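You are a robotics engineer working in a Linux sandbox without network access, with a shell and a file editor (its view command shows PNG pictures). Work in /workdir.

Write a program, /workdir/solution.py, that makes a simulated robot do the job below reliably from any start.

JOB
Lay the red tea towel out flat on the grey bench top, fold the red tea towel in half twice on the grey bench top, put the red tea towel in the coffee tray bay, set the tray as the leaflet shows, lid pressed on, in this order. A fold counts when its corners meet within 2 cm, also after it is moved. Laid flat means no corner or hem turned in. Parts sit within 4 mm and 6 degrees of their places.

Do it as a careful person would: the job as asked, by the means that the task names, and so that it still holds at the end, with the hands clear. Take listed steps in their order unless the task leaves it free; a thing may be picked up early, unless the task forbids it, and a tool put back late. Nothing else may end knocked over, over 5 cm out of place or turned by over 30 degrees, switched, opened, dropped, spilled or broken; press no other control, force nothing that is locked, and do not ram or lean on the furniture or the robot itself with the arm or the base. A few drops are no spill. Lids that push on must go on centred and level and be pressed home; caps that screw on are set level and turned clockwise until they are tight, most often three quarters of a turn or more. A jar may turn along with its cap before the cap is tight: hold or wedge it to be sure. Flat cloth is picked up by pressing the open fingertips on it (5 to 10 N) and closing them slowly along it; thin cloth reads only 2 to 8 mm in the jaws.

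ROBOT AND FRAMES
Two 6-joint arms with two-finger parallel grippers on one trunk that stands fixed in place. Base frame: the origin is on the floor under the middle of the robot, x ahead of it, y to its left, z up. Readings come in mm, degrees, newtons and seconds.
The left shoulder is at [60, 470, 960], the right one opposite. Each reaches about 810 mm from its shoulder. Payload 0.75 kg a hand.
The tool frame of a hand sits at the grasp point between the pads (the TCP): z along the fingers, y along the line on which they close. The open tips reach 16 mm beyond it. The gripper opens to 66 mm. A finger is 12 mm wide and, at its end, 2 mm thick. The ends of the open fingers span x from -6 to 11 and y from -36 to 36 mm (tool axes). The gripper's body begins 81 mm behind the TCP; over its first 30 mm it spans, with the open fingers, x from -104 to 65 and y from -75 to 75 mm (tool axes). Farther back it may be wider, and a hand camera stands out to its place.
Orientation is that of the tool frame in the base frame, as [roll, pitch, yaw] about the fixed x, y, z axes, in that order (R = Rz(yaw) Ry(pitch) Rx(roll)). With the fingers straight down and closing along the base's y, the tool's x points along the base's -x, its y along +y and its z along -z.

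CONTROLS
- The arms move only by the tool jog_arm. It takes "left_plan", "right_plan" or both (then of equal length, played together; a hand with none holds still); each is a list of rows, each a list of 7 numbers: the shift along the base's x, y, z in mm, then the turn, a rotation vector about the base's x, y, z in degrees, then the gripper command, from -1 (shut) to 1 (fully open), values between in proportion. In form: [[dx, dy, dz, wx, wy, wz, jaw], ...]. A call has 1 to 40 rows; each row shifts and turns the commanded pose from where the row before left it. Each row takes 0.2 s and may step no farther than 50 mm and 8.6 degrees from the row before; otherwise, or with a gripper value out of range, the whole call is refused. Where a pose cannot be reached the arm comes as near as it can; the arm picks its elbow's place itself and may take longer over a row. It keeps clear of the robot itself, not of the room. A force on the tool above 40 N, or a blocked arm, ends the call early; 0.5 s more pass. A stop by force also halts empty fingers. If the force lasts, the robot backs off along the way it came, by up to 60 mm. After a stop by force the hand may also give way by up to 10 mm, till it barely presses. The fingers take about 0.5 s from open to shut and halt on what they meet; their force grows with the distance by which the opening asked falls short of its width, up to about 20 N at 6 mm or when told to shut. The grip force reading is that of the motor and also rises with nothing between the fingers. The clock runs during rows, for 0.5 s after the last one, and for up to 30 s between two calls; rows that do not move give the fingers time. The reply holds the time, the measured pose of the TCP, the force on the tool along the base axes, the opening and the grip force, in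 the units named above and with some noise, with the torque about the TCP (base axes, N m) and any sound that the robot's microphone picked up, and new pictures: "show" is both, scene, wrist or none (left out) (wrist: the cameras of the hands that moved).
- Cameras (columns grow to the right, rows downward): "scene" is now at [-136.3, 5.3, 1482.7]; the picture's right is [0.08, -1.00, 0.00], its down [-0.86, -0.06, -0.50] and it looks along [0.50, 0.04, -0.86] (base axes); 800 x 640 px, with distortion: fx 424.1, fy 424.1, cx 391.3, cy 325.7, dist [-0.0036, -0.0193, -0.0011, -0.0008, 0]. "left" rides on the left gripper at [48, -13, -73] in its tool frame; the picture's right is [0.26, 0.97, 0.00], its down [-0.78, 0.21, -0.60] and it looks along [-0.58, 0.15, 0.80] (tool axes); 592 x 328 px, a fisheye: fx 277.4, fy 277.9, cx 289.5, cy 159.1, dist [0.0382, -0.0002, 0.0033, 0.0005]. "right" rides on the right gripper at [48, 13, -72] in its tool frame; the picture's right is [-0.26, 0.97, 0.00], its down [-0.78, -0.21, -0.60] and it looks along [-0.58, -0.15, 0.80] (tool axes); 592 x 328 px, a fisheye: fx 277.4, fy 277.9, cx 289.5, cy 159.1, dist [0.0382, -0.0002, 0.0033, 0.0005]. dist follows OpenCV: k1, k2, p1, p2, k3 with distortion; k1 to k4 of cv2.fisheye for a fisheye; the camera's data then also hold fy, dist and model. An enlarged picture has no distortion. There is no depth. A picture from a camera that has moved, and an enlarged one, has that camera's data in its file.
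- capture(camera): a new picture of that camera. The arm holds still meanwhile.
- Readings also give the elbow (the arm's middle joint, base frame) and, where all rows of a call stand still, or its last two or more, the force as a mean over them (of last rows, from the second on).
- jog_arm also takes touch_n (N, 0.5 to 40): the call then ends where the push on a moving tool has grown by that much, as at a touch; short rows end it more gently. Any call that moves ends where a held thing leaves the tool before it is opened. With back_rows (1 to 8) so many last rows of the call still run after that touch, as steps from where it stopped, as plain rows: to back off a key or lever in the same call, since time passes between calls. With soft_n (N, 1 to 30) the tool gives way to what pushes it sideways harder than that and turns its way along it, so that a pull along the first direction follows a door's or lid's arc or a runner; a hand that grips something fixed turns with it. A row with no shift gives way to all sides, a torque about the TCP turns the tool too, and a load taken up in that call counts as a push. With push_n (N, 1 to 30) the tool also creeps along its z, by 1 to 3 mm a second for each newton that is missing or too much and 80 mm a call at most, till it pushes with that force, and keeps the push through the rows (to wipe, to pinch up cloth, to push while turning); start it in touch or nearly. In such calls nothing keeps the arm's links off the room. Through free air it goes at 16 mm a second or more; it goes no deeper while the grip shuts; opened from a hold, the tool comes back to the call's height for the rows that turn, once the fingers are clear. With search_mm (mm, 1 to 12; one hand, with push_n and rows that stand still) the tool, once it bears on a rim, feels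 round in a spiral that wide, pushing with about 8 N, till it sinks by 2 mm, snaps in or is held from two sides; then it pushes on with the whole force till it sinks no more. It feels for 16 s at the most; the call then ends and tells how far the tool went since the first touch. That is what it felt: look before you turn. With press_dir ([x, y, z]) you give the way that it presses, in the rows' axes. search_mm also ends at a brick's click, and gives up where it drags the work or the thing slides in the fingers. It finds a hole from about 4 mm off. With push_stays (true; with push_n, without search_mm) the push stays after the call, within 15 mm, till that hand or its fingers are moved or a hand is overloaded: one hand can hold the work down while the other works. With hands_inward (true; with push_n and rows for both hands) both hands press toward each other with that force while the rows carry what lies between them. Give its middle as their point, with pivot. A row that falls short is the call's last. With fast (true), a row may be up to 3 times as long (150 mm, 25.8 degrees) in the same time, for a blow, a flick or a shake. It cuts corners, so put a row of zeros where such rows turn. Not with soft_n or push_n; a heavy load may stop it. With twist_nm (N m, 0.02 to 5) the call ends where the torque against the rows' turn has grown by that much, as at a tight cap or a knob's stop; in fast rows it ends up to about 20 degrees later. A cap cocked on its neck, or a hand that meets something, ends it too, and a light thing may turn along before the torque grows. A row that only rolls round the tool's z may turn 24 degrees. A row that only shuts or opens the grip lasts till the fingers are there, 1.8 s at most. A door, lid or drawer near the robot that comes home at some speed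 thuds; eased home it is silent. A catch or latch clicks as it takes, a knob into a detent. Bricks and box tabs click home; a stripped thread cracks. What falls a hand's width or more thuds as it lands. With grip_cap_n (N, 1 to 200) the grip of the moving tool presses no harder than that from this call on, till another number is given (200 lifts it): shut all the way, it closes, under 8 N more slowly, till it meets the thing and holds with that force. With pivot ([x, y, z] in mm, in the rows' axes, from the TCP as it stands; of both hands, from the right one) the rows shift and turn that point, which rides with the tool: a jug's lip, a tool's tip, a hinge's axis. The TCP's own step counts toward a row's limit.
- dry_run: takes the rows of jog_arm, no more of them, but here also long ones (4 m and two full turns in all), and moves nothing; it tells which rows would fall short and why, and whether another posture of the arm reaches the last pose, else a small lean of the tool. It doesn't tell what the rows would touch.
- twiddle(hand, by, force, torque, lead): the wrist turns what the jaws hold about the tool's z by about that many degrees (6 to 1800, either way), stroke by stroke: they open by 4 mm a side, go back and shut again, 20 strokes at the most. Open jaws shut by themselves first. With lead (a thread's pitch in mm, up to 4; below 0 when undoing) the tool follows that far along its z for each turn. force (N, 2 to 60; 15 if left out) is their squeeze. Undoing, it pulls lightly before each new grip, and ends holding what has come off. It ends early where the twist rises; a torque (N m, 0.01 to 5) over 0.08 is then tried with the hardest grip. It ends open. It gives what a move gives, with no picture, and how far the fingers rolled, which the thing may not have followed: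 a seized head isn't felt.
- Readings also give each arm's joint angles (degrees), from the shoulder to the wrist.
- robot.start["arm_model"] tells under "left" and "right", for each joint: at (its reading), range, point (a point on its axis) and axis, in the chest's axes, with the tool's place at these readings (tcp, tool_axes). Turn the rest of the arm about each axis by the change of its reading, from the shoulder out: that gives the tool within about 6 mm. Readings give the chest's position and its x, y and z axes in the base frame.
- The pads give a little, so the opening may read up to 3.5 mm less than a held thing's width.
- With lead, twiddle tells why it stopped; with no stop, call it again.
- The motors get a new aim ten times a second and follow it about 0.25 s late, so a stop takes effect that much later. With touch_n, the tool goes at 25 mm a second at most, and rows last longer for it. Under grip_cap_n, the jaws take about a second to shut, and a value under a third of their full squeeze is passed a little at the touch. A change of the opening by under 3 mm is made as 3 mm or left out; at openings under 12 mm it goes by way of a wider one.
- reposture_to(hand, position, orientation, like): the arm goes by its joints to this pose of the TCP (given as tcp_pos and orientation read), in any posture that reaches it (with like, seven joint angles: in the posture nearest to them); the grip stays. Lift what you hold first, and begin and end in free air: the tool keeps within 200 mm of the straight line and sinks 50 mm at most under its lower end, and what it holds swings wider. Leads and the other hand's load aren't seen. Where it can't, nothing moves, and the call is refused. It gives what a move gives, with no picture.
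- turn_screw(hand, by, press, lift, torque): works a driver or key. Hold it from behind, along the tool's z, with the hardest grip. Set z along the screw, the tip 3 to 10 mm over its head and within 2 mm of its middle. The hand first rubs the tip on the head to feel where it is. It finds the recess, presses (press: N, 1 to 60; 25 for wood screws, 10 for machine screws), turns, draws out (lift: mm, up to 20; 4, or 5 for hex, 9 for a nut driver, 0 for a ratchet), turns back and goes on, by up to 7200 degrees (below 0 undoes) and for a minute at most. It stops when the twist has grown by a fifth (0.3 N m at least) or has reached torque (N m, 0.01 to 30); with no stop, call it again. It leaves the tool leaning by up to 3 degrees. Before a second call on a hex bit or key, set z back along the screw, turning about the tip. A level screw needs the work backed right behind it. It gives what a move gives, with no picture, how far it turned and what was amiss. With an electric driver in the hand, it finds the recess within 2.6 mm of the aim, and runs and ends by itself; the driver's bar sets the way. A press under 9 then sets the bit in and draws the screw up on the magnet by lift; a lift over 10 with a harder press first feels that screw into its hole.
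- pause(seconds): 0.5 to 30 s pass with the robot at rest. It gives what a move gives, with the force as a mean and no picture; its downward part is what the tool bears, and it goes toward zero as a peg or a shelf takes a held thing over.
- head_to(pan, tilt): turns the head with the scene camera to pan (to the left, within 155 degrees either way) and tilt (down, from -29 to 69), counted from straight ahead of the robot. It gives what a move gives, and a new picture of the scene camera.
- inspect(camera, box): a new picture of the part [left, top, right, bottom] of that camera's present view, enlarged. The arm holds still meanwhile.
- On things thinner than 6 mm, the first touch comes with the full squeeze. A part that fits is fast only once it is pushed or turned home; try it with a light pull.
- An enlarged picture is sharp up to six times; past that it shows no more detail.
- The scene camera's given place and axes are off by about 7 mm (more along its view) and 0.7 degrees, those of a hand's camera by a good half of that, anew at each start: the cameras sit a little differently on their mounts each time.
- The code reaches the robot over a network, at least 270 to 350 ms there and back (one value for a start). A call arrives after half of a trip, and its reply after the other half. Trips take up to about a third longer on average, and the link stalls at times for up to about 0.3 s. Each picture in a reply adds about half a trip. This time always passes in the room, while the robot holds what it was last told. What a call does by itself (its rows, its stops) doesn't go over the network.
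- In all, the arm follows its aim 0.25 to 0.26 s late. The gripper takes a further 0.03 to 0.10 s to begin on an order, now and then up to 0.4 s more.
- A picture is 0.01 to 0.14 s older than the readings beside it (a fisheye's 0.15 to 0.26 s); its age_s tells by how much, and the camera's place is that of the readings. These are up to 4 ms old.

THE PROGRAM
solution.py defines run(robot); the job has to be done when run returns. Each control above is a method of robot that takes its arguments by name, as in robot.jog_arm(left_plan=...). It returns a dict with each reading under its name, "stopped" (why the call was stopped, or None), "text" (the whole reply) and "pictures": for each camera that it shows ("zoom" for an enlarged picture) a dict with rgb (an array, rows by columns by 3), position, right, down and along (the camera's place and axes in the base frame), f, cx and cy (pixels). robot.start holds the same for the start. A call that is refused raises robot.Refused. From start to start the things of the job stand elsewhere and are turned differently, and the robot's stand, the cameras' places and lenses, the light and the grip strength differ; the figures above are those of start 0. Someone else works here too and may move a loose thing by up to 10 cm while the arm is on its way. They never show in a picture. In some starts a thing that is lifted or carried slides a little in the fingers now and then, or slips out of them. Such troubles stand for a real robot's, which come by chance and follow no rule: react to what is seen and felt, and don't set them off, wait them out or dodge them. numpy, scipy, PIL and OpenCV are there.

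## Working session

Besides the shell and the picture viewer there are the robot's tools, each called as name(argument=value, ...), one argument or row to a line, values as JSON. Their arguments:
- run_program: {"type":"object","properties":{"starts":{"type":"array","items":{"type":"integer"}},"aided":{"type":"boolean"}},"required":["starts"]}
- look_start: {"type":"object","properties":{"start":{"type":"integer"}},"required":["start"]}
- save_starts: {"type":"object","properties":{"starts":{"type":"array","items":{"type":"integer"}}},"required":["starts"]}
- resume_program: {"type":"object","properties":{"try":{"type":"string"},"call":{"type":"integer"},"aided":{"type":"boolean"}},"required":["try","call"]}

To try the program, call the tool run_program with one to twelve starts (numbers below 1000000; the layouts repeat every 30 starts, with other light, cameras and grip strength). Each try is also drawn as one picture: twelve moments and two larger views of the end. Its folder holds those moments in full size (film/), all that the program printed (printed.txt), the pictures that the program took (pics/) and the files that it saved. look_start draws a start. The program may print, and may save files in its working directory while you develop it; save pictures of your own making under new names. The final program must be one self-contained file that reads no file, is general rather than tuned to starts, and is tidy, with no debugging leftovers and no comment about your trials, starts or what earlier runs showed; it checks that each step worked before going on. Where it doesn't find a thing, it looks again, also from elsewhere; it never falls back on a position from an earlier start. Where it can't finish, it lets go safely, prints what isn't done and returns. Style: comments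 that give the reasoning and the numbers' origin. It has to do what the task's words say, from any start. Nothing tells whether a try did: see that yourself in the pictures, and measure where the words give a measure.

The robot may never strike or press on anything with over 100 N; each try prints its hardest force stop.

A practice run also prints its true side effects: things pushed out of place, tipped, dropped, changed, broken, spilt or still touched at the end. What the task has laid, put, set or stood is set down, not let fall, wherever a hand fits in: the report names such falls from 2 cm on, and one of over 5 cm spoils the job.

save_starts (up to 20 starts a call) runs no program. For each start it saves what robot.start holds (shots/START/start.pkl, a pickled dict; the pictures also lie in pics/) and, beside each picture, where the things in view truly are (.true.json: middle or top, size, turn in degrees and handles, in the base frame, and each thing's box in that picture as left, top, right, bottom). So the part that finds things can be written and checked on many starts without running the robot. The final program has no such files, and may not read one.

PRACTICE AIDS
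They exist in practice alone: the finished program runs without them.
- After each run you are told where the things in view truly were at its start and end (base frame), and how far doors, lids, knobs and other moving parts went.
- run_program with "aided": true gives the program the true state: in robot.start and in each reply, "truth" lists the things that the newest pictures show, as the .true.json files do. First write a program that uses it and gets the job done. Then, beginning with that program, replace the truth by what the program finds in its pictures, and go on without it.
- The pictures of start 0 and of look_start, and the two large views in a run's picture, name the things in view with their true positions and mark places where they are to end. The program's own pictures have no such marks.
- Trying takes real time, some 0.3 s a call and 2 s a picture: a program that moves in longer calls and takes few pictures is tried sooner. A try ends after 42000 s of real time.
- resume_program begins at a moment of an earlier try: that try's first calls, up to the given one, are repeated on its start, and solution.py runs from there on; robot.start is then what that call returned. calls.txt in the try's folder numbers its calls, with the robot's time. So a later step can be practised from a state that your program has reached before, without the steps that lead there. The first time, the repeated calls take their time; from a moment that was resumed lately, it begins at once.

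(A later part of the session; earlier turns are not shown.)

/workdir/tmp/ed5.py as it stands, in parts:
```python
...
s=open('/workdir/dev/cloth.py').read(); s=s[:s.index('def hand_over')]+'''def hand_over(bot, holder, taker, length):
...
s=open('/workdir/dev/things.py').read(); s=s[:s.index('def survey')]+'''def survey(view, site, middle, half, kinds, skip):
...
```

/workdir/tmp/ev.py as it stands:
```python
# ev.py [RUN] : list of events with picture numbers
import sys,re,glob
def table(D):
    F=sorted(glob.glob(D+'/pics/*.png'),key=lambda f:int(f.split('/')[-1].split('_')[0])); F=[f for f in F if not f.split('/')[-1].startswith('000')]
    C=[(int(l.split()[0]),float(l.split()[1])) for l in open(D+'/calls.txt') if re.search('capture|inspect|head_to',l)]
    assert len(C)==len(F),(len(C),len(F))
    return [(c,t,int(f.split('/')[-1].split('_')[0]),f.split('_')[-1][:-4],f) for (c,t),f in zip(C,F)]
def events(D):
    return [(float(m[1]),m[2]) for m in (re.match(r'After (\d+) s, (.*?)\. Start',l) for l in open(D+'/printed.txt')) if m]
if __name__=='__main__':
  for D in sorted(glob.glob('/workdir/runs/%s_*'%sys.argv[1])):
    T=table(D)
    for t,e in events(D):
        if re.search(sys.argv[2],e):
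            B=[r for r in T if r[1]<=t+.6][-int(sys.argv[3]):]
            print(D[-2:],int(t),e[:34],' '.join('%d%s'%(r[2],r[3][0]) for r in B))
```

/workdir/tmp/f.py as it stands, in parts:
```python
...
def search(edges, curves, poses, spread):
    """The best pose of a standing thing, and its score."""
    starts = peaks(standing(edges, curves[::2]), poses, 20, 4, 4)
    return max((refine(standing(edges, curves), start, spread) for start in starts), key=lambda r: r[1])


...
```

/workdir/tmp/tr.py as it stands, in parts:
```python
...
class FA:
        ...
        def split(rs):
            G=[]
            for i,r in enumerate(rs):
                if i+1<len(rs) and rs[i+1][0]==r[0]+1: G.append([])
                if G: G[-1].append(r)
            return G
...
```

run_program(
  starts=[91,92,93,94,95,96,97,98,99,100,101,102],
  aided=true,
)

```text
start 91: the program ran to its end; ended at 936 s after 490 calls; force stops 0; side effects: none; picture: runs/178_start91/film.png
truly, at the start (base frame, mm): red tea towel middle [506.0, 326.0, 760.0], its own corners [[509.0, 397.0, 745.0], [605.0, 336.0, 757.0], [520.0, 271.0, 787.0], [401.0, 370.0, 741.0]], 27% lying open; grey bench top top [675.0, 10.0, 740.0], turned -90.0 degrees; coffee tray bay top [495.0, -17.0, 745.0], turned -90.0 degrees; espresso cup middle [366.0, -399.0, 777.0], turned -55.0 degrees; espresso cup middle [449.0, -348.0, 777.0], turned -90.0 degrees; espresso cup middle [624.0, -481.0, 774.0], turned -118.0 degrees; espresso cup middle [449.0, -432.0, 777.0], turned -90.0 degrees; sugar pot middle [522.0, -352.0, 779.0], turned 76.0 degrees; milk flask middle [631.0, -339.0, 786.0], turned -46.0 degrees; sugar pot lid middle [533.0, -432.0, 762.0], turned -90.0 degrees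; coffee tray middle [495.0, -100.0, 755.0], turned -90.0 degrees; crockery board middle [485.0, -390.0, 744.0], turned -90.0 degrees
truly, at the end (base frame, mm): red tea towel middle [497.0, 284.0, 749.0], its own corners [[592.0, 217.0, 747.0], [589.0, 217.0, 752.0], [592.0, 217.0, 749.0], [594.0, 220.0, 748.0]], 26% lying open; grey bench top top [675.0, 10.0, 740.0], turned -90.0 degrees; coffee tray bay top [499.0, 278.0, 745.0], turned -91.0 degrees; espresso cup middle [366.0, -399.0, 777.0], turned -55.0 degrees; espresso cup middle [449.0, -348.0, 777.0], turned -90.0 degrees; espresso cup middle [624.0, -481.0, 774.0], turned -118.0 degrees; espresso cup middle [449.0, -432.0, 777.0], turned -90.0 degrees; sugar pot middle [522.0, -352.0, 779.0], turned 76.0 degrees; milk flask middle [631.0, -339.0, 786.0], turned -46.0 degrees; sugar pot lid middle [533.0, -432.0, 762.0], turned -90.0 degrees
truly, parts that move: brown carton left bottom flap turns from 90 (shut) to 0 (open) degrees: 0 at the start, 0 to 0 on the way, 0 at the end; brown carton front bottom flap turns from 90 (shut) to 0 (open) degrees: 0 at the start, 0 to 0 on the way, 0 at the end; brown carton back bottom flap turns from 90 (shut) to 0 (open) degrees: 0 at the start, 0 to 0 on the way, 0 at the end; brown carton right bottom flap turns from 90 (shut) to 0 (open) degrees: -0 at the start, -0 to -0 on the way, -0 at the end
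Stopped: it lies out of reach. Not done: put the tray back; set the tray.

start 92: the program ran to its end; ended at 2400 s after 1315 calls; force stops 0; side effects: ct towel is still touched; picture: runs/178_start92/film.png
truly, at the start (base frame, mm): red tea towel middle [332.0, 327.0, 761.0], its own corners [[353.0, 397.0, 743.0], [428.0, 305.0, 763.0], [341.0, 194.0, 741.0], [248.0, 415.0, 741.0]], 26% lying open; grey bench top top [575.0, 10.0, 740.0], turned -90.0 degrees; coffee tray bay top [395.0, -17.0, 745.0], turned -90.0 degrees; espresso cup middle [280.0, -345.0, 777.0], turned -94.0 degrees; espresso cup middle [364.0, -351.0, 777.0], turned -94.0 degrees; espresso cup middle [275.0, -429.0, 777.0], turned -94.0 degrees; espresso cup middle [345.0, -438.0, 777.0], turned 4.0 degrees; sugar pot middle [448.0, -356.0, 779.0], turned -94.0 degrees; milk flask middle [535.0, -395.0, 786.0], turned 73.0 degrees; sugar pot lid middle [455.0, -427.0, 762.0], turned 178.0 degrees; coffee tray middle [395.0, -100.0, 755.0], turned -90.0 degrees; crockery board middle [397.0, -395.0, 744.0], turned -94.0 degrees
truly, at the end (base frame, mm): red tea towel middle [390.0, -58.0, 751.0], its own corners [[499.0, -35.0, 741.0], [466.0, -101.0, 774.0], [485.0, -93.0, 761.0], [491.0, -50.0, 743.0]], 26% lying open; grey bench top top [575.0, 10.0, 740.0], turned -90.0 degrees; coffee tray bay top [388.0, 505.0, 745.0], turned -92.0 degrees; espresso cup middle [280.0, -345.0, 777.0], turned -94.0 degrees; espresso cup middle [364.0, -351.0, 777.0], turned -94.0 degrees; espresso cup middle [275.0, -429.0, 777.0], turned -94.0 degrees; espresso cup middle [345.0, -438.0, 777.0], turned 4.0 degrees; sugar pot middle [448.0, -356.0, 779.0], turned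 -94.0 degrees; milk flask middle [535.0, -395.0, 786.0], turned 73.0 degrees; sugar pot lid middle [455.0, -427.0, 762.0], turned 178.0 degrees; crockery board middle [397.0, -395.0, 744.0], turned -94.0 degrees; leaflet middle [710.0, -180.0, 873.0], turned -90.0 degrees; coffee tray middle [386.0, 422.0, 755.0], turned -92.0 degrees
After 405 s, a corner could not be scooped up. Starting the towel again.
After 1004 s, the first fold is askew (20 mm). Starting the towel again.
After 1226 s, the near hem does not lie free. Starting the towel again.
After 1516 s, the near hem does not lie free. Starting the towel again.
After 2360 s, the second fold is askew (33 mm). Starting the towel again.

start 93: the program ran to its end; ended at 1435 s after 743 calls; force stops 0; side effects: none; picture: runs/178_start93/film.png
truly, at the start (base frame, mm): red tea towel middle [438.0, 255.0, 762.0], its own corners [[495.0, 318.0, 759.0], [527.0, 190.0, 765.0], [367.0, 120.0, 741.0], [398.0, 354.0, 742.0]], 29% lying open; grey bench top top [625.0, -40.0, 740.0], turned -90.0 degrees; coffee tray bay top [445.0, -67.0, 745.0], turned -90.0 degrees; espresso cup middle [338.0, -392.0, 777.0], turned -92.0 degrees; espresso cup middle [422.0, -396.0, 777.0], turned -92.0 degrees; espresso cup middle [337.0, -486.0, 777.0], turned -120.0 degrees; espresso cup middle [419.0, -480.0, 777.0], turned -92.0 degrees; sugar pot middle [506.0, -399.0, 779.0], turned -92.0 degrees; milk flask middle [600.0, -443.0, 786.0], turned -97.0 degrees; sugar pot lid middle [503.0, -483.0, 762.0], turned -92.0 degrees; coffee tray middle [445.0, -150.0, 755.0], turned -90.0 degrees; crockery board middle [456.0, -439.0, 744.0], turned -92.0 degrees; leaflet middle [759.0, -237.0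, 873.0], turned -91.0 degrees
truly, at the end (base frame, mm): red tea towel middle [457.0, -50.0, 750.0], its own corners [[560.0, -116.0, 747.0], [557.0, -103.0, 748.0], [560.0, -101.0, 747.0], [546.0, -123.0, 750.0]], 28% lying open; grey bench top top [625.0, -40.0, 740.0], turned -90.0 degrees; coffee tray bay top [452.0, -52.0, 745.0], turned -91.0 degrees; espresso cup middle [447.0, -269.0, 775.0], turned -81.0 degrees; espresso cup middle [449.0, -190.0, 775.0], turned -68.0 degrees; espresso cup middle [370.0, -267.0, 775.0], turned -64.0 degrees; espresso cup middle [372.0, -189.0, 775.0], turned -46.0 degrees; sugar pot middle [525.0, -193.0, 777.0], turned -70.0 degrees; milk flask middle [525.0, -272.0, 784.0], turned -76.0 degrees; sugar pot lid middle [525.0, -193.0, 816.0], turned -58.0 degrees; crockery board middle [457.0, -439.0, 744.0], turned -92.0 degrees

start 94: the program ran to its end; ended at 2406 s after 1301 calls; force stops 0; side effects: none; picture: runs/178_start94/film.png
truly, at the start (base frame, mm): red tea towel middle [457.0, 397.0, 759.0], its own corners [[452.0, 465.0, 741.0], [556.0, 372.0, 765.0], [495.0, 297.0, 768.0], [366.0, 450.0, 743.0]], 29% lying open; grey bench top top [625.0, 110.0, 740.0], turned -90.0 degrees; coffee tray bay top [445.0, 83.0, 745.0], turned -90.0 degrees; espresso cup middle [327.0, -249.0, 777.0], turned -89.0 degrees; espresso cup middle [411.0, -247.0, 777.0], turned -89.0 degrees; espresso cup middle [383.0, -381.0, 774.0], turned 131.0 degrees; espresso cup middle [594.0, -331.0, 777.0], turned 117.0 degrees; sugar pot middle [495.0, -246.0, 779.0], turned -89.0 degrees; milk flask middle [600.0, -241.0, 786.0], turned -24.0 degrees; sugar pot lid middle [496.0, -330.0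, 762.0], turned -89.0 degrees; coffee tray middle [445.0, 0.0, 755.0], turned -90.0 degrees; crockery board middle [447.0, -289.0, 744.0], turned -89.0 degrees
truly, at the end (base frame, mm): red tea towel middle [467.0, 184.0, 744.0], its own corners [[477.0, 76.0, 741.0], [459.0, 64.0, 747.0], [474.0, 56.0, 741.0], [476.0, 80.0, 742.0]], 29% lying open; grey bench top top [625.0, 110.0, 740.0], turned -90.0 degrees; coffee tray bay top [444.0, 635.0, 745.0], turned -93.0 degrees; espresso cup middle [327.0, -249.0, 777.0], turned -89.0 degrees; espresso cup middle [411.0, -247.0, 777.0], turned -89.0 degrees; espresso cup middle [383.0, -381.0, 774.0], turned 131.0 degrees; espresso cup middle [594.0, -331.0, 777.0], turned 117.0 degrees; sugar pot middle [495.0, -246.0, 779.0], turned -89.0 degrees; milk flask middle [600.0, -241.0, 786.0], turned -24.0 degrees; sugar pot lid middle [496.0, -330.0, 762.0], turned -89.0 degrees; coffee tray middle [441.0, 552.0, 755.0], turned -93.0 degrees
After 933 s, the towel does not lie in the bay. Starting the towel again.
After 1678 s, the first fold is askew (35 mm). Starting the towel again.

start 95: the program ran to its end; ended at 1576 s after 783 calls; force stops 0; side effects: none; picture: runs/178_start95/film.png
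truly, at the start (base frame, mm): red tea towel middle [324.0, 334.0, 760.0], its own corners [[370.0, 402.0, 741.0], [414.0, 282.0, 761.0], [206.0, 214.0, 741.0], [286.0, 436.0, 742.0]], 29% lying open; grey bench top top [575.0, 10.0, 740.0], turned -90.0 degrees; coffee tray bay top [395.0, -17.0, 745.0], turned -90.0 degrees; espresso cup middle [265.0, -348.0, 777.0], turned -90.0 degrees; espresso cup middle [349.0, -348.0, 777.0], turned -90.0 degrees; espresso cup middle [265.0, -432.0, 777.0], turned -90.0 degrees; espresso cup middle [350.0, -441.0, 777.0], turned 134.0 degrees; sugar pot middle [433.0, -348.0, 779.0], turned -90.0 degrees; milk flask middle [532.0, -397.0, 786.0], turned -167.0 degrees; sugar pot lid middle [470.0, -477.0, 759.0], turned 105.0 degrees; coffee tray middle [395.0, -100.0, 755.0], turned -90.0 degrees; crockery board middle [385.0, -390.0, 744.0], turned -90.0 degrees; leaflet middle [711.0, -218.0, 873.0], turned -91.0 degrees
truly, at the end (base frame, mm): red tea towel middle [381.0, -2.0, 750.0], its own corners [[474.0, -73.0, 748.0], [476.0, -72.0, 750.0], [471.0, -72.0, 752.0], [472.0, -76.0, 747.0]], 26% lying open; grey bench top top [575.0, 10.0, 740.0], turned -90.0 degrees; coffee tray bay top [388.0, 2.0, 745.0], turned -89.0 degrees; espresso cup middle [393.0, -215.0, 775.0], turned -60.0 degrees; espresso cup middle [392.0, -137.0, 775.0], turned -64.0 degrees; espresso cup middle [316.0, -217.0, 775.0], turned -137.0 degrees; espresso cup middle [315.0, -139.0, 775.0], turned 159.0 degrees; sugar pot middle [469.0, -136.0, 777.0], turned -68.0 degrees; milk flask middle [470.0, -214.0, 784.0], turned -144.0 degrees; sugar pot lid middle [469.0, -136.0, 817.0], turned 141.0 degrees; crockery board middle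 [385.0, -390.0, 744.0], turned -90.0 degrees

start 96: the program ran to its end; ended at 2406 s after 1264 calls; force stops 1, the hardest at 40 N; side effects: ct towel is still touched; picture: runs/178_start96/film.png
truly, at the start (base frame, mm): red tea towel middle [418.0, 301.0, 760.0], its own corners [[425.0, 365.0, 741.0], [528.0, 279.0, 758.0], [436.0, 148.0, 741.0], [334.0, 353.0, 743.0]], 31% lying open; grey bench top top [575.0, 60.0, 740.0], turned -90.0 degrees; coffee tray bay top [395.0, 33.0, 745.0], turned -90.0 degrees; espresso cup middle [265.0, -298.0, 777.0], turned -90.0 degrees; espresso cup middle [349.0, -298.0, 777.0], turned -90.0 degrees; espresso cup middle [265.0, -382.0, 777.0], turned -90.0 degrees; espresso cup middle [349.0, -382.0, 777.0], turned -90.0 degrees; sugar pot middle [433.0, -298.0, 779.0], turned -90.0 degrees; milk flask middle [531.0, -344.0, 786.0], turned 66.0 degrees; sugar pot lid middle [436.0, -410.0, 762.0], turned -176.0 degrees; coffee tray middle [395.0, -50.0, 755.0], turned -90.0 degrees; crockery board middle [385.0, -340.0, 744.0], turned -90.0 degrees; leaflet middle [705.0, -130.0, 873.0], turned -90.0 degrees
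truly, at the end (base frame, mm): red tea towel middle [383.0, -51.0, 1169.0], its own corners [[351.0, -90.0, 1338.0], [381.0, -46.0, 1349.0], [390.0, 16.0, 1067.0], [369.0, -152.0, 1057.0]], 11% lying open; grey bench top top [575.0, 60.0, 740.0], turned -90.0 degrees; coffee tray bay top [392.0, 561.0, 745.0], turned -91.0 degrees; espresso cup middle [265.0, -298.0, 777.0], turned -90.0 degrees; espresso cup middle [349.0, -298.0, 777.0], turned -90.0 degrees; espresso cup middle [265.0, -382.0, 777.0], turned -90.0 degrees; espresso cup middle [349.0, -382.0, 777.0], turned -90.0 degrees; sugar pot middle [433.0, -298.0, 779.0], turned -90.0 degrees; milk flask middle [531.0, -344.0, 786.0], turned 66.0 degrees; sugar pot lid middle [436.0, -410.0, 762.0], turned -176.0 degrees
After 277 s, the near hem does not lie free. Starting the towel again.
After 1329 s, a corner could not be scooped up. Starting the towel again.
After 1652 s, two opposite corners could not be caught. Starting the towel again.
After 2300 s, a corner could not be scooped up. Starting the towel again.

start 97: the program ran to its end; ended at 2400 s after 1261 calls; force stops 0; side effects: ct cup3 is still touched; picture: runs/178_start97/film.png
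truly, at the start (base frame, mm): red tea towel middle [429.0, 237.0, 763.0], its own corners [[457.0, 295.0, 756.0], [516.0, 193.0, 782.0], [414.0, 199.0, 805.0], [359.0, 314.0, 742.0]], 23% lying open; grey bench top top [575.0, -40.0, 740.0], turned -90.0 degrees; coffee tray bay top [395.0, -67.0, 745.0], turned -90.0 degrees; espresso cup middle [289.0, -430.0, 777.0], turned 126.0 degrees; espresso cup middle [364.0, -399.0, 777.0], turned -88.0 degrees; espresso cup middle [298.0, -531.0, 774.0], turned -76.0 degrees; espresso cup middle [387.0, -483.0, 777.0], turned -109.0 degrees; sugar pot middle [448.0, -396.0, 779.0], turned -88.0 degrees; milk flask middle [529.0, -394.0, 786.0], turned -88.0 degrees; sugar pot lid middle [487.0, -486.0, 762.0], turned 32.0 degrees; coffee tray middle [395.0, -150.0, 755.0], turned -90.0 degrees; crockery board middle [401.0, -440.0, 744.0], turned -88.0 degrees; leaflet middle [708.0, -238.0, 873.0], turned -91.0 degrees
truly, at the end (base frame, mm): red tea towel middle [420.0, -43.0, 750.0], its own corners [[506.0, -123.0, 751.0], [512.0, -112.0, 747.0], [512.0, -111.0, 749.0], [508.0, -123.0, 750.0]], 27% lying open; grey bench top top [575.0, -40.0, 740.0], turned -90.0 degrees; coffee tray bay top [415.0, -48.0, 745.0], turned -94.0 degrees; espresso cup middle [402.0, -266.0, 775.0], turned 107.0 degrees; espresso cup middle [407.0, -189.0, 775.0], turned -61.0 degrees; espresso cup middle [298.0, -531.0, 774.0], turned -76.0 degrees; espresso cup middle [330.0, -181.0, 801.0], turned -59.0 degrees; sugar pot middle [484.0, -192.0, 777.0], turned -62.0 degrees; milk flask middle [479.0, -272.0, 784.0], turned -70.0 degrees; sugar pot lid middle [484.0, -192.0, 816.0], turned 70.0 degrees; coffee tray middle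 [410.0, -132.0, 755.0], turned -94.0 degrees; crockery board middle [401.0, -440.0, 744.0], turned -88.0 degrees; leaflet middle [708.0, -238.0, 873.0], turned -91.0 degrees
After 943 s, the second fold is askew (34 mm). Starting the towel again.

start 98: the program ran to its end; ended at 2401 s after 1235 calls; force stops 1, the hardest at 42 N; side effects: ct towel is still touched; picture: runs/178_start98/film.png
truly, at the start (base frame, mm): red tea towel middle [406.0, 372.0, 760.0], its own corners [[417.0, 431.0, 741.0], [490.0, 313.0, 759.0], [400.0, 327.0, 794.0], [354.0, 485.0, 741.0]], 26% lying open; grey bench top top [625.0, 60.0, 740.0], turned -90.0 degrees; coffee tray bay top [445.0, 33.0, 745.0], turned -90.0 degrees; espresso cup middle [315.0, -298.0, 777.0], turned -90.0 degrees; espresso cup middle [402.0, -279.0, 777.0], turned -177.0 degrees; espresso cup middle [311.0, -395.0, 777.0], turned -123.0 degrees; espresso cup middle [399.0, -382.0, 777.0], turned -90.0 degrees; sugar pot middle [483.0, -298.0, 779.0], turned -90.0 degrees; milk flask middle [616.0, -301.0, 782.0], turned -84.0 degrees; sugar pot lid middle [546.0, -425.0, 760.0], turned -144.0 degrees; coffee tray middle [445.0, -50.0, 755.0], turned -90.0 degrees; crockery board middle [435.0, -340.0, 744.0], turned -90.0 degrees; leaflet middle [755.0, -130.0, 873.0], turned -90.0 degrees
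truly, at the end (base frame, mm): red tea towel middle [480.0, -7.0, 745.0], its own corners [[323.0, 179.0, 741.0], [381.0, -200.0, 804.0], [638.0, -192.0, 743.0], [615.0, 193.0, 741.0]], 94% lying open; grey bench top top [625.0, 60.0, 740.0], turned -90.0 degrees; espresso cup middle [315.0, -298.0, 777.0], turned -90.0 degrees; espresso cup middle [402.0, -279.0, 777.0], turned -177.0 degrees; espresso cup middle [311.0, -395.0, 777.0], turned -123.0 degrees; espresso cup middle [399.0, -382.0, 777.0], turned -90.0 degrees; sugar pot middle [483.0, -298.0, 779.0], turned -90.0 degrees; milk flask middle [616.0, -301.0, 782.0], turned -84.0 degrees; sugar pot lid middle [546.0, -425.0, 760.0], turned -144.0 degrees; crockery board middle [435.0, -340.0, 744.0], turned -90.0 degrees; coffee tray middle [437.0, 479.0, 755.0], turned -89.0 degrees; leaflet middle [755.0, -130.0, 873.0], turned -90.0 degrees
After 1075 s, the fold came apart on the way (27 mm). Starting the towel again.
After 1437 s, two opposite corners could not be caught. Starting the towel again.
After 1582 s, no tip of the triangle lies free. Starting the towel again.

start 99: the program ran to its end; ended at 2402 s after 1310 calls; force stops 0; side effects: ct towel is still touched; picture: runs/178_start99/film.png
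truly, at the start (base frame, mm): red tea towel middle [477.0, 296.0, 763.0], its own corners [[499.0, 344.0, 741.0], [571.0, 237.0, 761.0], [451.0, 289.0, 802.0], [436.0, 391.0, 741.0]], 27% lying open; grey bench top top [625.0, 10.0, 740.0], turned -90.0 degrees; coffee tray bay top [445.0, -17.0, 745.0], turned -90.0 degrees; espresso cup middle [315.0, -348.0, 777.0], turned -90.0 degrees; espresso cup middle [399.0, -348.0, 777.0], turned -90.0 degrees; espresso cup middle [323.0, -441.0, 777.0], turned -73.0 degrees; espresso cup middle [447.0, -428.0, 777.0], turned 95.0 degrees; sugar pot middle [483.0, -348.0, 779.0], turned -90.0 degrees; milk flask middle [546.0, -363.0, 786.0], turned 88.0 degrees; sugar pot lid middle [545.0, -440.0, 762.0], turned -10.0 degrees; coffee tray middle [445.0, -100.0, 755.0], turned -90.0 degrees; crockery board middle [435.0, -390.0, 744.0], turned -90.0 degrees
truly, at the end (base frame, mm): red tea towel middle [492.0, -10.0, 741.0], its own corners [[637.0, -207.0, 741.0], [642.0, 180.0, 748.0], [346.0, 189.0, 741.0], [360.0, -186.0, 741.0]], 99% lying open; grey bench top top [625.0, 10.0, 740.0], turned -90.0 degrees; espresso cup middle [315.0, -348.0, 777.0], turned -90.0 degrees; espresso cup middle [399.0, -348.0, 777.0], turned -90.0 degrees; espresso cup middle [323.0, -441.0, 777.0], turned -73.0 degrees; espresso cup middle [447.0, -428.0, 777.0], turned 95.0 degrees; sugar pot middle [483.0, -348.0, 779.0], turned -90.0 degrees; milk flask middle [546.0, -363.0, 786.0], turned 88.0 degrees; sugar pot lid middle [545.0, -440.0, 762.0], turned -10.0 degrees; crockery board middle [435.0, -390.0, 744.0], turned -90.0 degrees; leaflet middle [763.0, -198.0, 873.0], turned -91.0 degrees; coffee tray middle [446.0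, 443.0, 755.0], turned -91.0 degrees
After 242 s, the near hem does not lie free. Starting the towel again.
After 1163 s, the fold came apart on the way (18 mm). Starting the towel again.
After 1904 s, the second fold is askew (23 mm). Starting the towel again.

start 100: the program ran to its end; ended at 1393 s after 742 calls; force stops 0; side effects: none; picture: runs/178_start100/film.png
truly, at the start (base frame, mm): red tea towel middle [483.0, 353.0, 762.0], its own corners [[497.0, 419.0, 754.0], [570.0, 294.0, 763.0], [440.0, 199.0, 741.0], [410.0, 477.0, 743.0]], 33% lying open; grey bench top top [625.0, 60.0, 740.0], turned -90.0 degrees; coffee tray bay top [445.0, 33.0, 745.0], turned -90.0 degrees; espresso cup middle [321.0, -307.0, 777.0], turned -89.0 degrees; espresso cup middle [405.0, -305.0, 777.0], turned -89.0 degrees; espresso cup middle [323.0, -391.0, 777.0], turned -89.0 degrees; espresso cup middle [407.0, -389.0, 777.0], turned -89.0 degrees; sugar pot middle [489.0, -303.0, 779.0], turned -89.0 degrees; milk flask middle [595.0, -293.0, 786.0], turned -53.0 degrees; sugar pot lid middle [614.0, -390.0, 761.0], turned 87.0 degrees; coffee tray middle [445.0, -50.0, 755.0], turned -90.0 degrees; crockery board middle [442.0, -346.0, 744.0], turned -89.0 degrees; leaflet middle [755.0, -130.0, 873.0], turned -90.0 degrees
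truly, at the end (base frame, mm): red tea towel middle [435.0, 59.0, 750.0], its own corners [[532.0, -6.0, 747.0], [518.0, -17.0, 753.0], [534.0, -14.0, 749.0], [525.0, -7.0, 748.0]], 27% lying open; grey bench top top [625.0, 60.0, 740.0], turned -90.0 degrees; coffee tray bay top [438.0, 60.0, 745.0], turned -89.0 degrees; espresso cup middle [444.0, -157.0, 775.0], turned -84.0 degrees; espresso cup middle [442.0, -79.0, 775.0], turned -69.0 degrees; espresso cup middle [366.0, -158.0, 775.0], turned -83.0 degrees; espresso cup middle [366.0, -80.0, 775.0], turned -51.0 degrees; sugar pot middle [519.0, -77.0, 777.0], turned -61.0 degrees; milk flask middle [521.0, -156.0, 784.0], turned -35.0 degrees; sugar pot lid middle [519.0, -77.0, 816.0], turned 118.0 degrees

start 101: the program ran to its end; ended at 2402 s after 1296 calls; force stops 0; side effects: ct towel is still touched; picture: runs/178_start101/film.png
truly, at the start (base frame, mm): red tea towel middle [463.0, 347.0, 761.0], its own corners [[455.0, 422.0, 741.0], [562.0, 357.0, 761.0], [490.0, 294.0, 781.0], [375.0, 415.0, 741.0]], 26% lying open; grey bench top top [625.0, 110.0, 740.0], turned -90.0 degrees; coffee tray bay top [445.0, 83.0, 745.0], turned -90.0 degrees; espresso cup middle [315.0, -248.0, 777.0], turned -90.0 degrees; espresso cup middle [399.0, -248.0, 777.0], turned -90.0 degrees; espresso cup middle [315.0, -332.0, 777.0], turned -90.0 degrees; espresso cup middle [399.0, -332.0, 777.0], turned -90.0 degrees; sugar pot middle [483.0, -248.0, 779.0], turned -90.0 degrees; milk flask middle [592.0, -292.0, 786.0], turned -24.0 degrees; sugar pot lid middle [475.0, -372.0, 761.0], turned -86.0 degrees; coffee tray middle [445.0, 0.0, 755.0], turned -90.0 degrees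; crockery board middle [435.0, -290.0, 744.0], turned -90.0 degrees; leaflet middle [755.0, -80.0, 873.0], turned -90.0 degrees
truly, at the end (base frame, mm): red tea towel middle [515.0, 75.0, 747.0], its own corners [[539.0, -134.0, 809.0], [351.0, 176.0, 741.0], [613.0, 302.0, 758.0], [422.0, 15.0, 741.0]], 55% lying open; grey bench top top [625.0, 110.0, 740.0], turned -90.0 degrees; coffee tray bay top [447.0, 627.0, 745.0], turned -89.0 degrees; espresso cup middle [315.0, -248.0, 777.0], turned -90.0 degrees; espresso cup middle [399.0, -248.0, 777.0], turned -90.0 degrees; espresso cup middle [315.0, -332.0, 777.0], turned -90.0 degrees; espresso cup middle [399.0, -332.0, 777.0], turned -90.0 degrees; sugar pot middle [483.0, -248.0, 779.0], turned -90.0 degrees; milk flask middle [592.0, -292.0, 786.0], turned -24.0 degrees; sugar pot lid middle [475.0, -372.0, 761.0], turned -86.0 degrees; crockery board middle [435.0, -290.0, 744.0], turned -90.0 degrees; leaflet middle [755.0, -80.0, 873.0], turned -90.0 degrees; coffee tray middle [449.0, 544.0, 755.0], turned -89.0 degrees
After 794 s, the second fold is askew (22 mm). Starting the towel again.
After 1033 s, the near hem does not lie free. Starting the towel again.
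After 1265 s, the near hem does not lie free. Starting the towel again.
After 2242 s, the first fold is askew (79 mm). Starting the towel again.

start 102: the program ran to its end; ended at 2401 s after 1345 calls; force stops 0; side effects: ct towel is still touched; picture: runs/178_start102/film.png
truly, at the start (base frame, mm): red tea towel middle [480.0, 386.0, 760.0], its own corners [[462.0, 492.0, 741.0], [593.0, 403.0, 756.0], [449.0, 352.0, 790.0], [386.0, 464.0, 742.0]], 29% lying open; grey bench top top [625.0, 110.0, 740.0], turned -90.0 degrees; coffee tray bay top [445.0, 83.0, 745.0], turned -90.0 degrees; espresso cup middle [321.0, -252.0, 777.0], turned -89.0 degrees; espresso cup middle [393.0, -281.0, 777.0], turned -176.0 degrees; espresso cup middle [322.0, -336.0, 777.0], turned -89.0 degrees; espresso cup middle [425.0, -363.0, 777.0], turned -113.0 degrees; sugar pot middle [489.0, -250.0, 779.0], turned -89.0 degrees; milk flask middle [571.0, -249.0, 786.0], turned -89.0 degrees; sugar pot lid middle [524.0, -348.0, 762.0], turned 120.0 degrees; coffee tray middle [445.0, 0.0, 755.0], turned -90.0 degrees; crockery board middle [441.0, -293.0, 744.0], turned -89.0 degrees
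truly, at the end (base frame, mm): red tea towel middle [383.0, 39.0, 1135.0], its own corners [[356.0, 94.0, 954.0], [341.0, 105.0, 1335.0], [315.0, 135.0, 1250.0], [399.0, 29.0, 912.0]], 8% lying open; grey bench top top [625.0, 110.0, 740.0], turned -90.0 degrees; coffee tray bay top [449.0, 614.0, 745.0], turned -87.0 degrees; espresso cup middle [321.0, -252.0, 777.0], turned -89.0 degrees; espresso cup middle [393.0, -281.0, 777.0], turned -176.0 degrees; espresso cup middle [322.0, -336.0, 777.0], turned -89.0 degrees; espresso cup middle [425.0, -363.0, 777.0], turned -113.0 degrees; sugar pot middle [489.0, -250.0, 779.0], turned -89.0 degrees; milk flask middle [571.0, -249.0, 786.0], turned -89.0 degrees; sugar pot lid middle [524.0, -348.0, 762.0], turned 120.0 degrees
After 572 s, the second fold is askew (41 mm). Starting the towel again.
After 830 s, the near hem does not lie free. Starting the towel again.
After 1616 s, the second fold is askew (40 mm). Starting the towel again.
After 2062 s, the first fold is askew (35 mm). Starting the towel again.
```

```bash
cd /workdir; for f in cloth spread fold see; do cp dev/$f.py dev/${f}_178.py; done; for d in runs/178_*; do echo "## ${d##*t}"; grep -E "FOLD1|FOLD2|HOLD r a14|true .*z.*[0-9],[0-9]|STOWED|ALL DONE|Error|LOST|VAIN|SWEEP|limit" $d/log.txt | grep -v CHECK | sed -E 's/ +/ /g; s/(FOLD1 t=[0-9]+).*GAP/\1/' | cut -c1-100; done; python3 tmp/sh.py 178 SHEET 0 10
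```

```text
## 100
330 FOLD1 t=595 9.0 12.0
 HOLD r a14 d28 w 2.5 f 31 (-11 -3 25) (-10 0 38)
401 FOLD2 t=739 UV (0 0 1) (-7 -16 5) (10 -17 1) (-9 -2 2) top 21 MAX 24
450 STOWED 862.7
 VAIN
ALL DONE 1385.7
## 101
350 FOLD1 t=645 3.0 5.0
 HOLD r a14 d28 w 2.4 f 33 (-12 0 29) (-11 3 31)
423 FOLD2 t=794 UV (0 0 1) (-9 -14 3) (-4 -13 1) (4 2 3) top 17 MAX 20
1209 FOLD1 t=2242 81.0 107.0
## 102
234 FOLD1 t=428 11.0 16.0
 HOLD r a14 d28 w 3.0 f 5 (-15 1 37) (-28 1 34)
305 FOLD2 t=571 UV (1 28 3) (0 0 1) (-14 -7 1) (11 24 1) top 18 MAX 40
822 FOLD1 t=1475 6.0 6.0
 HOLD r a14 d28 w 2.2 f 33 (-23 -2 36) (-12 2 35)
892 FOLD2 t=1616 UV (0 0 1) (28 28 1) (22 28 3) (14 5 3) top 30 MAX 39
1154 FOLD1 t=2062 23.0 28.0
## 91
 HOLD r a14 d24 w 1.8 f 20 (-3 1 32)
342 FOLD1 t=611 3.0 6.0
 HOLD r a14 d28 w 2.5 f 20 (-18 0 29) (-11 3 27)
426 FOLD2 t=780 UV (0 0 1) (-4 -13 3) (3 -6 1) (2 2 2) top 17 MAX 16
475 STOWED 900.1
## 92
567 FOLD1 t=1004 11.0 16.0
1208 FOLD1 t=2188 6.0 10.0
 HOLD r a14 d28 w 3.7 f 5 (-28 -10 27) (-21 3 26)
1293 FOLD2 t=2360 UV (0 0 1) (-43 -34 26) (-26 -34 20) (-14 -8 3) top 34 MAX 60
## 93
350 FOLD1 t=648 5.0 6.0
 HOLD r a14 d28 w 2.7 f 26 (-13 1 29) (-10 -0 27)
420 FOLD2 t=795 UV (4 -16 5) (0 0 1) (3 7 1) (-12 -19 8) top 23 MAX 30
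470 STOWED 918.5
ALL DONE 1425.5
## 94
359 FOLD1 t=649 6.0 9.0
 HOLD r a14 d28 w 2.7 f 33 (-13 1 27) (-12 -1 30)
446 FOLD2 t=821 UV (6 5 3) (4 -11 2) (1 -13 3) (0 0 1) top 19 MAX 18
911 FOLD1 t=1678 23.0 36.0
1202 FOLD1 t=2184 4.0 6.0
 HOLD r a14 d28 w 2.4 f 33 (-18 -1 31) (-14 0 34)
1286 FOLD2 t=2352 UV (0 0 1) (-3 -22 7) (13 -15 1) (-4 2 2) top 22 MAX 24
## 95
371 FOLD1 t=712 4.0 5.0
 HOLD r a14 d28 w 2.5 f 24 (6 -0 21) (-4 -3 27)
443 FOLD2 t=863 UV (4 4 2) (8 -3 3) (3 -10 4) (0 0 1) top 29 MAX 15
493 STOWED 987.6
 VAIN
ALL DONE 1567.2
## 96
 STOP 647 stopped in row 7 (right hand): the force on the tool passed its limit at 40 N (the reading
## 97
433 FOLD1 t=791 8.0 11.0
 HOLD r a14 d28 w 2.2 f 33 (-21 -1 25) (-12 3 18)
506 FOLD2 t=943 UV (-29 -17 6) (0 0 1) (-1 3 3) (-24 -4 5) top 26 MAX 34
917 FOLD1 t=1696 4.0 7.0
 HOLD r a14 d28 w 2.5 f 33 (-8 1 29) (-13 2 29)
990 FOLD2 t=1848 UV (-2 -6 6) (0 0 1) (2 1 2) (0 -10 4) top 20 MAX 11
1038 STOWED 1971.5
## 98
429 FOLD1 t=795 10.0 19.0
 HOLD r a14 d28 w 2.7 f 26 (-5 1 28) (6 2 42)
511 FOLD2 t=964 UV (0 0 1) (-5 -18 5) (13 -15 1) (-8 -3 2) top 22 MAX 25
 STOP 1123 stopped in row 5 (right hand): the force on the tool passed its limit at 42 N (the readin
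## 99
503 FOLD1 t=909 9.0 10.0
 HOLD r a14 d28 w 2.3 f 33 (0 6 25) (-11 2 33)
576 FOLD2 t=1055 UV (7 6 2) (3 3 6) (-1 -2 6) (0 0 1) top 42 MAX 12
957 FOLD1 t=1758 8.0 13.0
 HOLD r a14 d28 w 2.6 f 34 (-12 3 28) (-16 7 27)
1028 FOLD2 t=1903 UV (-2 3 3) (5 10 2) (12 19 3) (0 0 1) top 23 MAX 22
57
```

View /workdir/tmp/m.png

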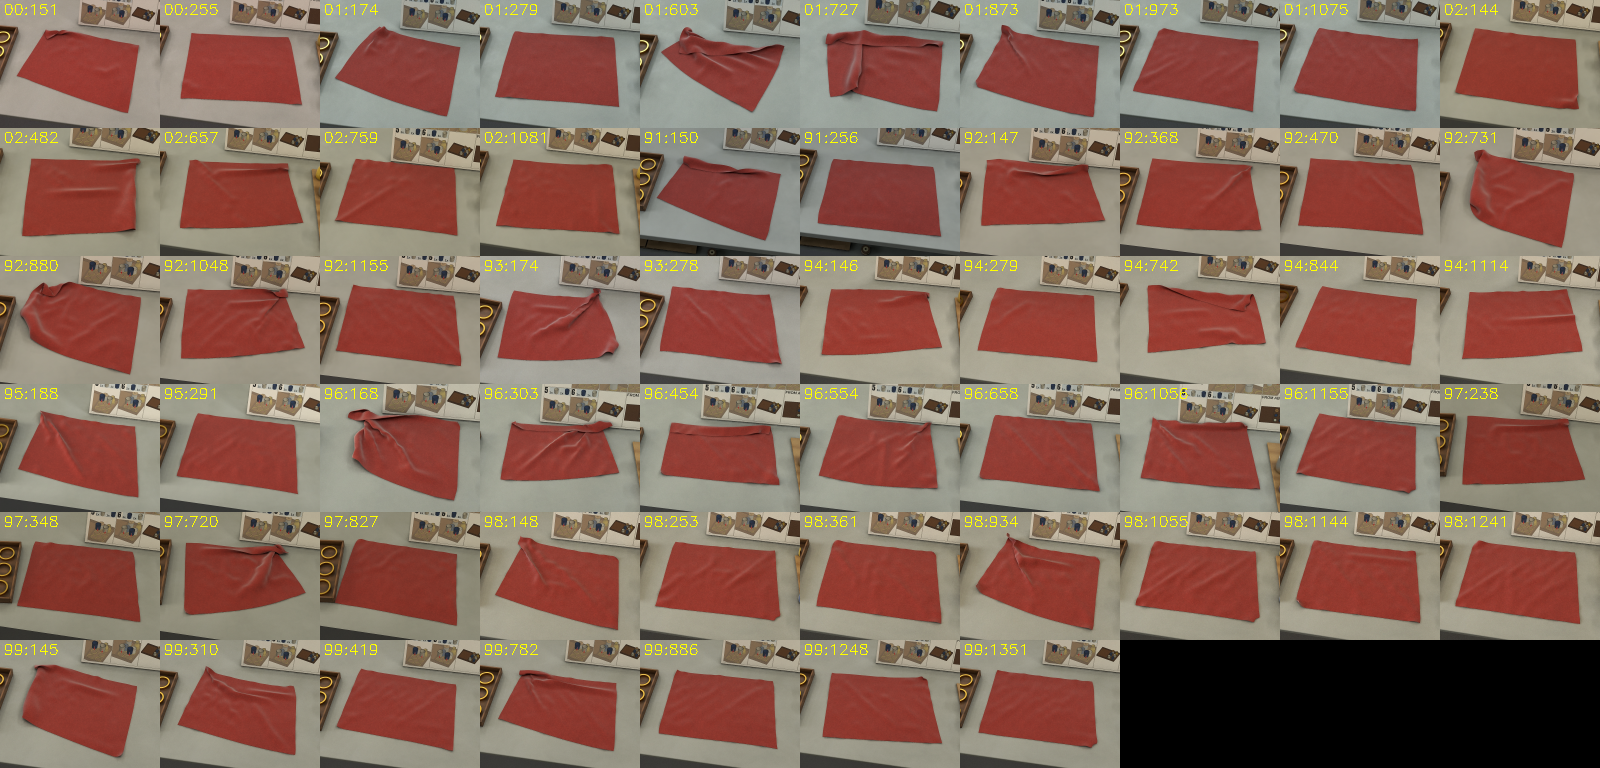

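```bash
cd /workdir; cat > tmp/fl.py <<'E'
import glob,re,sys
for run in sys.argv[1:]:
  print('== run',run)
  for D in sorted(glob.glob('/workdir/runs/%s_*'%run)):
    L=open(D+'/log.txt').read().split('\n')
    for i,l in enumerate(L):
        if 'LONG HEM' in l:
            B=' '.join(L[i+1:i+8]); t=re.search(r'taut \S+ (.*?) +BITE',B); b=re.findall(r'BITE \w (\S+)',B); s=re.search(r'sides short \[(.*?)\]',B)
            j=max(k for k in range(i) if 'DIAGONAL' in L[k]); c=[re.search(r'catch (\w).* w (\S+) true d \[ *(\d+)',x) for x in L[:j] if 'catch' in x]; c=[x.groups() for x in c if x and float(x[2])>.3][-2:]
            h=[x for x in L[:i] if 'HOLD' in x][-1].split()[1]
            if s and len(b)==2:
                m=max(map(float,s[1].split())); k=[x for x in c if x[0]!=h]
                print(D[-2:],'keep',*(k[0] if k else ''),'bite k/p',*(b if h=='r' else b[::-1]),'F',t and re.findall(r'\((\d+)',t[1]),'short %.0f'%m)
E
python3 tmp/fl.py 177 178 | tr -d "',[]"; for s in 93 100 94 98 99 101 91; do echo "## $s"; grep -E "CHECK.*true|SHOVED|BAY UV|ends|in UV" runs/178_start$s/log.txt | sed -E 's/ +/ /g' | cut -c1-90 | tail -8; done; tail -8 runs/178_start91/log.txt
```

```text
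== run 177
79 keep bite k/p 79 26 F 20 short 49
80 keep l 1.7 31 bite k/p 97 22 F 18 short 62
80 keep l 1.2 33 bite k/p 26 20 F 7 8 13 short 3
81 keep bite k/p 17 9 F 12 short 3
81 keep r 1.8 23 bite k/p 29 5 F 9 20 short 36
82 keep l 1.5 25 bite k/p 80 4 F 9 14 19 short 131
83 keep l 1.7 29 bite k/p 113 38 F 10 13 short 65
83 keep r 1.7 78 bite k/p 30 27 F 16 short 8
84 keep r 1.9 85 bite k/p 2 7 F 21 short 0
85 keep r 1.6 98 bite k/p 63 11 F 8 9 13 short 7
85 keep r 1.9 83 bite k/p 65 14 F 9 12 19 short 57
86 keep r 1.9 48 bite k/p 100 42 F 14 short 81
86 keep r 1.6 154 bite k/p 40 20 F 14 20 short 3
87 keep bite k/p 58 14 F 20 18 24 short 60
88 keep l 1.9 17 bite k/p 70 12 F 22 short 46
88 keep l 1.5 67 bite k/p 70 12 F 20 short 13
89 keep l 1.8 27 bite k/p 48 11 F 9 15 short 14
90 keep r 1.9 111 bite k/p 86 -1 F 8 11 20 short 11
90 keep r 1.7 110 bite k/p 60 19 F 8 9 12 short 6
== run 178
00 keep l 1.7 32 bite k/p 69 9 F 8 10 12 short 55
01 keep l 1.6 22 bite k/p 78 10 F 16 18 short 65
01 keep l 1.6 63 bite k/p 185 37 F 8 10 11 15 short 127
01 keep l 1.6 35 bite k/p 60 26 F 27 short 100
01 keep l 1.6 17 bite k/p 75 9 F 11 14 20 short -3
02 keep l 1.9 26 bite k/p 17 36 F 9 15 short 4
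02 keep r 2.6 76 bite k/p 77 5 F 12 19 short 73
02 keep r 1.5 172 bite k/p 98 10 F 16 short 33
02 keep r 1.9 60 bite k/p 40 3 F 9 18 short 3
91 keep l 1.2 23 bite k/p 121 22 F 6 12 17 short 64
92 keep r 1.9 35 bite k/p 97 27 F 30 short 44
92 keep r 1.7 165 bite k/p 74 3 F 5 9 12 short 17
92 keep l 1.9 25 bite k/p 78 24 F 20 short 392
92 keep l 1.5 26 bite k/p 78 21 F 16 23 short 88
92 keep r 1.5 24 bite k/p 76 4 F 10 19 short 32
93 keep r 2.7 86 bite k/p 79 19 F 15 short 73
94 keep r 1.9 109 bite k/p 85 16 F 17 short 45
94 keep r 1.9 94 bite k/p 114 29 F 7 7 8 8 short 79
94 keep r 1.1 14 bite k/p 84 19 F 7 14 short 6
95 keep l 1.6 25 bite k/p 56 2 F 8 13 19 short 17
96 keep l 1.7 39 bite k/p 125 22 F 22 short 122
96 keep r 2.3 103 bite k/p 91 23 F 37 short 68
96 keep l 2.0 96 bite k/p 48 28 F 15 22 short 22
97 keep r 1.6 47 bite k/p 111 15 F 9 15 21 short 28
97 keep r 1.9 43 bite k/p 101 7 F 10 14 short 82
98 keep l 0.8 26 bite k/p 82 5 F 12 18 short 10
98 keep l 2.0 10 bite k/p 69 -3 F 28 short 34
99 keep l 1.7 28 bite k/p 95 13 F 4 13 short 62
99 keep l 2.0 33 bite k/p 64 19 F 8 11 short 30
99 keep l 1.7 39 bite k/p 73 11 F 8 8 10 17 short 53
99 keep l 1.7 64 bite k/p 22 28 F 20 short 10
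## 93
352 CHECK 6 true 5 (4 1 z3) 1,5 3,0
421 CHECK 18 true 30 (16 26 z7) 17,0 19,0 4,6
434 SHOVED UV (4 -16 4) (0 0 1) (3 6 1) (-13 -20 7) top 21 MAX 31
454 in UV (0 0 7) (-1 13 9) (2 13 7) (-12 -4 10) top 55 MAX 22
463 BAY UV (0 0 7) (-1 13 9) (2 13 7) (-13 -5 10) top 29 MAX 24
 ends [94.4 91.8] [109.5 -65.4]
464 CHECK 15 true 24 (14 19 z3) 13,1 18,0 8,3
470 CHECK 15 true 24 (14 19 z3) 13,0 0,7 13,0
## 100
332 CHECK 2 true 12 (11 2 z3) 1,0 1,1
402 CHECK 4 true 24 (20 17 z4) 1,0 1,4
415 SHOVED UV (0 0 1) (-6 -16 5) (11 -16 1) (-8 -3 2) top 22 MAX 23
434 in UV (0 0 7) (-14 -10 13) (1 -8 9) (-8 -1 8) top 52 MAX 18
443 BAY UV (0 0 7) (-13 -11 13) (1 -8 9) (-8 -1 8) top 29 MAX 18
 ends [102.2 86.8] [ 92.6 -71. ]
444 CHECK 4 true 18 (15 11 z6) 0,1 0,4
450 CHECK 12 true 18 (15 11 z6) 12,1 0,4
## 94
488 BAY UV (1 6 9) (-0 -8 9) (-3 -11 10) (0 0 7) top 33 MAX 17
 ends [ 99.7 111.5] [112.7 -53.5]
913 CHECK 35 true 36 (14 34 z1) 2,30 13,0 0,32
913 CHECK 6 true 23 (15 17 z2) 6,0 0,0
1204 CHECK 1 true 6 (4 3 z3) 0,1 1,0
1204 CHECK 6 true 4 (0 3 z2) 2,1 5,4
1287 CHECK 19 true 24 (17 23 z6) 0,2 16,0 3,11
1300 SHOVED UV (0 0 1) (-2 -22 7) (14 -15 1) (-4 2 2) top 23 MAX 24
## 98
431 CHECK 11 true 10 (8 2 z5) 8,0 11,0 5,6
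431 CHECK 2 true 19 (18 2 z5) 1,1 0,0
512 CHECK 18 true 25 (21 18 z4) 15,0 0,8
525 SHOVED UV (0 0 1) (-5 -18 5) (13 -14 1) (-8 -3 2) top 22 MAX 24
544 in UV (0 0 7) (-12 -14 13) (6 -12 7) (-8 1 9) top 52 MAX 19
553 BAY UV (0 0 7) (-10 -15 13) (7 -11 7) (-8 -1 9) top 34 MAX 19
 ends [109.4 74. ] [ 91.3 -84.8]
554 CHECK 27 true 19 (18 15 z6) 12,8 27,1 16,0 2,1
## 99
590 SHOVED UV (0 0 1) (-4 -3 6) (-7 -8 6) (-7 -7 1) top 45 MAX 12
609 in UV (0 7 9) (0 0 10) (0 -7 11) (0 0 7) top 50 MAX 14
618 BAY UV (-1 7 9) (0 0 10) (1 -7 11) (0 0 7) top 31 MAX 14
 ends [113.2 88.5] [101.4 -79.9]
619 CHECK 4 true 14 (1 14 z4) 0,3 2,4
959 CHECK 16 true 13 (9 10 z0) 2,12 12,0 3,9
959 CHECK 10 true 8 (5 6 z0) 8,1 3,6 9,0
1029 CHECK 23 true 22 (13 19 z2) 10,2 16,1 9,11 3,19
## 101
352 CHECK 7 true 5 (4 3 z2) 4,0 3,2 8,0
352 CHECK 5 true 3 (2 2 z2) 1,2 5,0
424 CHECK 22 true 20 (12 16 z2) 8,0 2,17 15,0 10,3
1211 CHECK 62 true 107 (47 94 z20) 8,61 16,0
1211 CHECK 79 true 410 (409 116 z20) 1,76 21,0
## 91
344 CHECK 5 true 6 (2 0 z6) 2,1 5,0
427 CHECK 14 true 16 (7 15 z2) 3,0 5,11 11,2
440 SHOVED UV (0 0 1) (-5 -14 4) (2 -6 1) (2 1 2) top 18 MAX 16
459 in UV (0 0 7) (-3 1 11) (-1 1 9) (1 4 9) top 50 MAX 5
468 BAY UV (0 0 7) (-3 0 12) (-1 1 9) (1 4 8) top 26 MAX 7
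 ends [92.6 82.1] [ 96.5 -67.8]
469 CHECK 2 true 7 (4 4 z5) 0,3
475 CHECK 3 true 7 (4 4 z5) 0,1 1,3
469    CHECK 2 true 7 (4 4 z5) 0,3
469   CHECK 2 the fold came ap
475    CHECK 3 true 7 (4 4 z5) 0,1 1,3
475   CHECK 3 the corners do n
475 STOWED 900.1
479   tray w 5.8
   tray 0.78 [505.2 199.9  -1.1]
   tray seen [505.2 199.9  -1.1]
```

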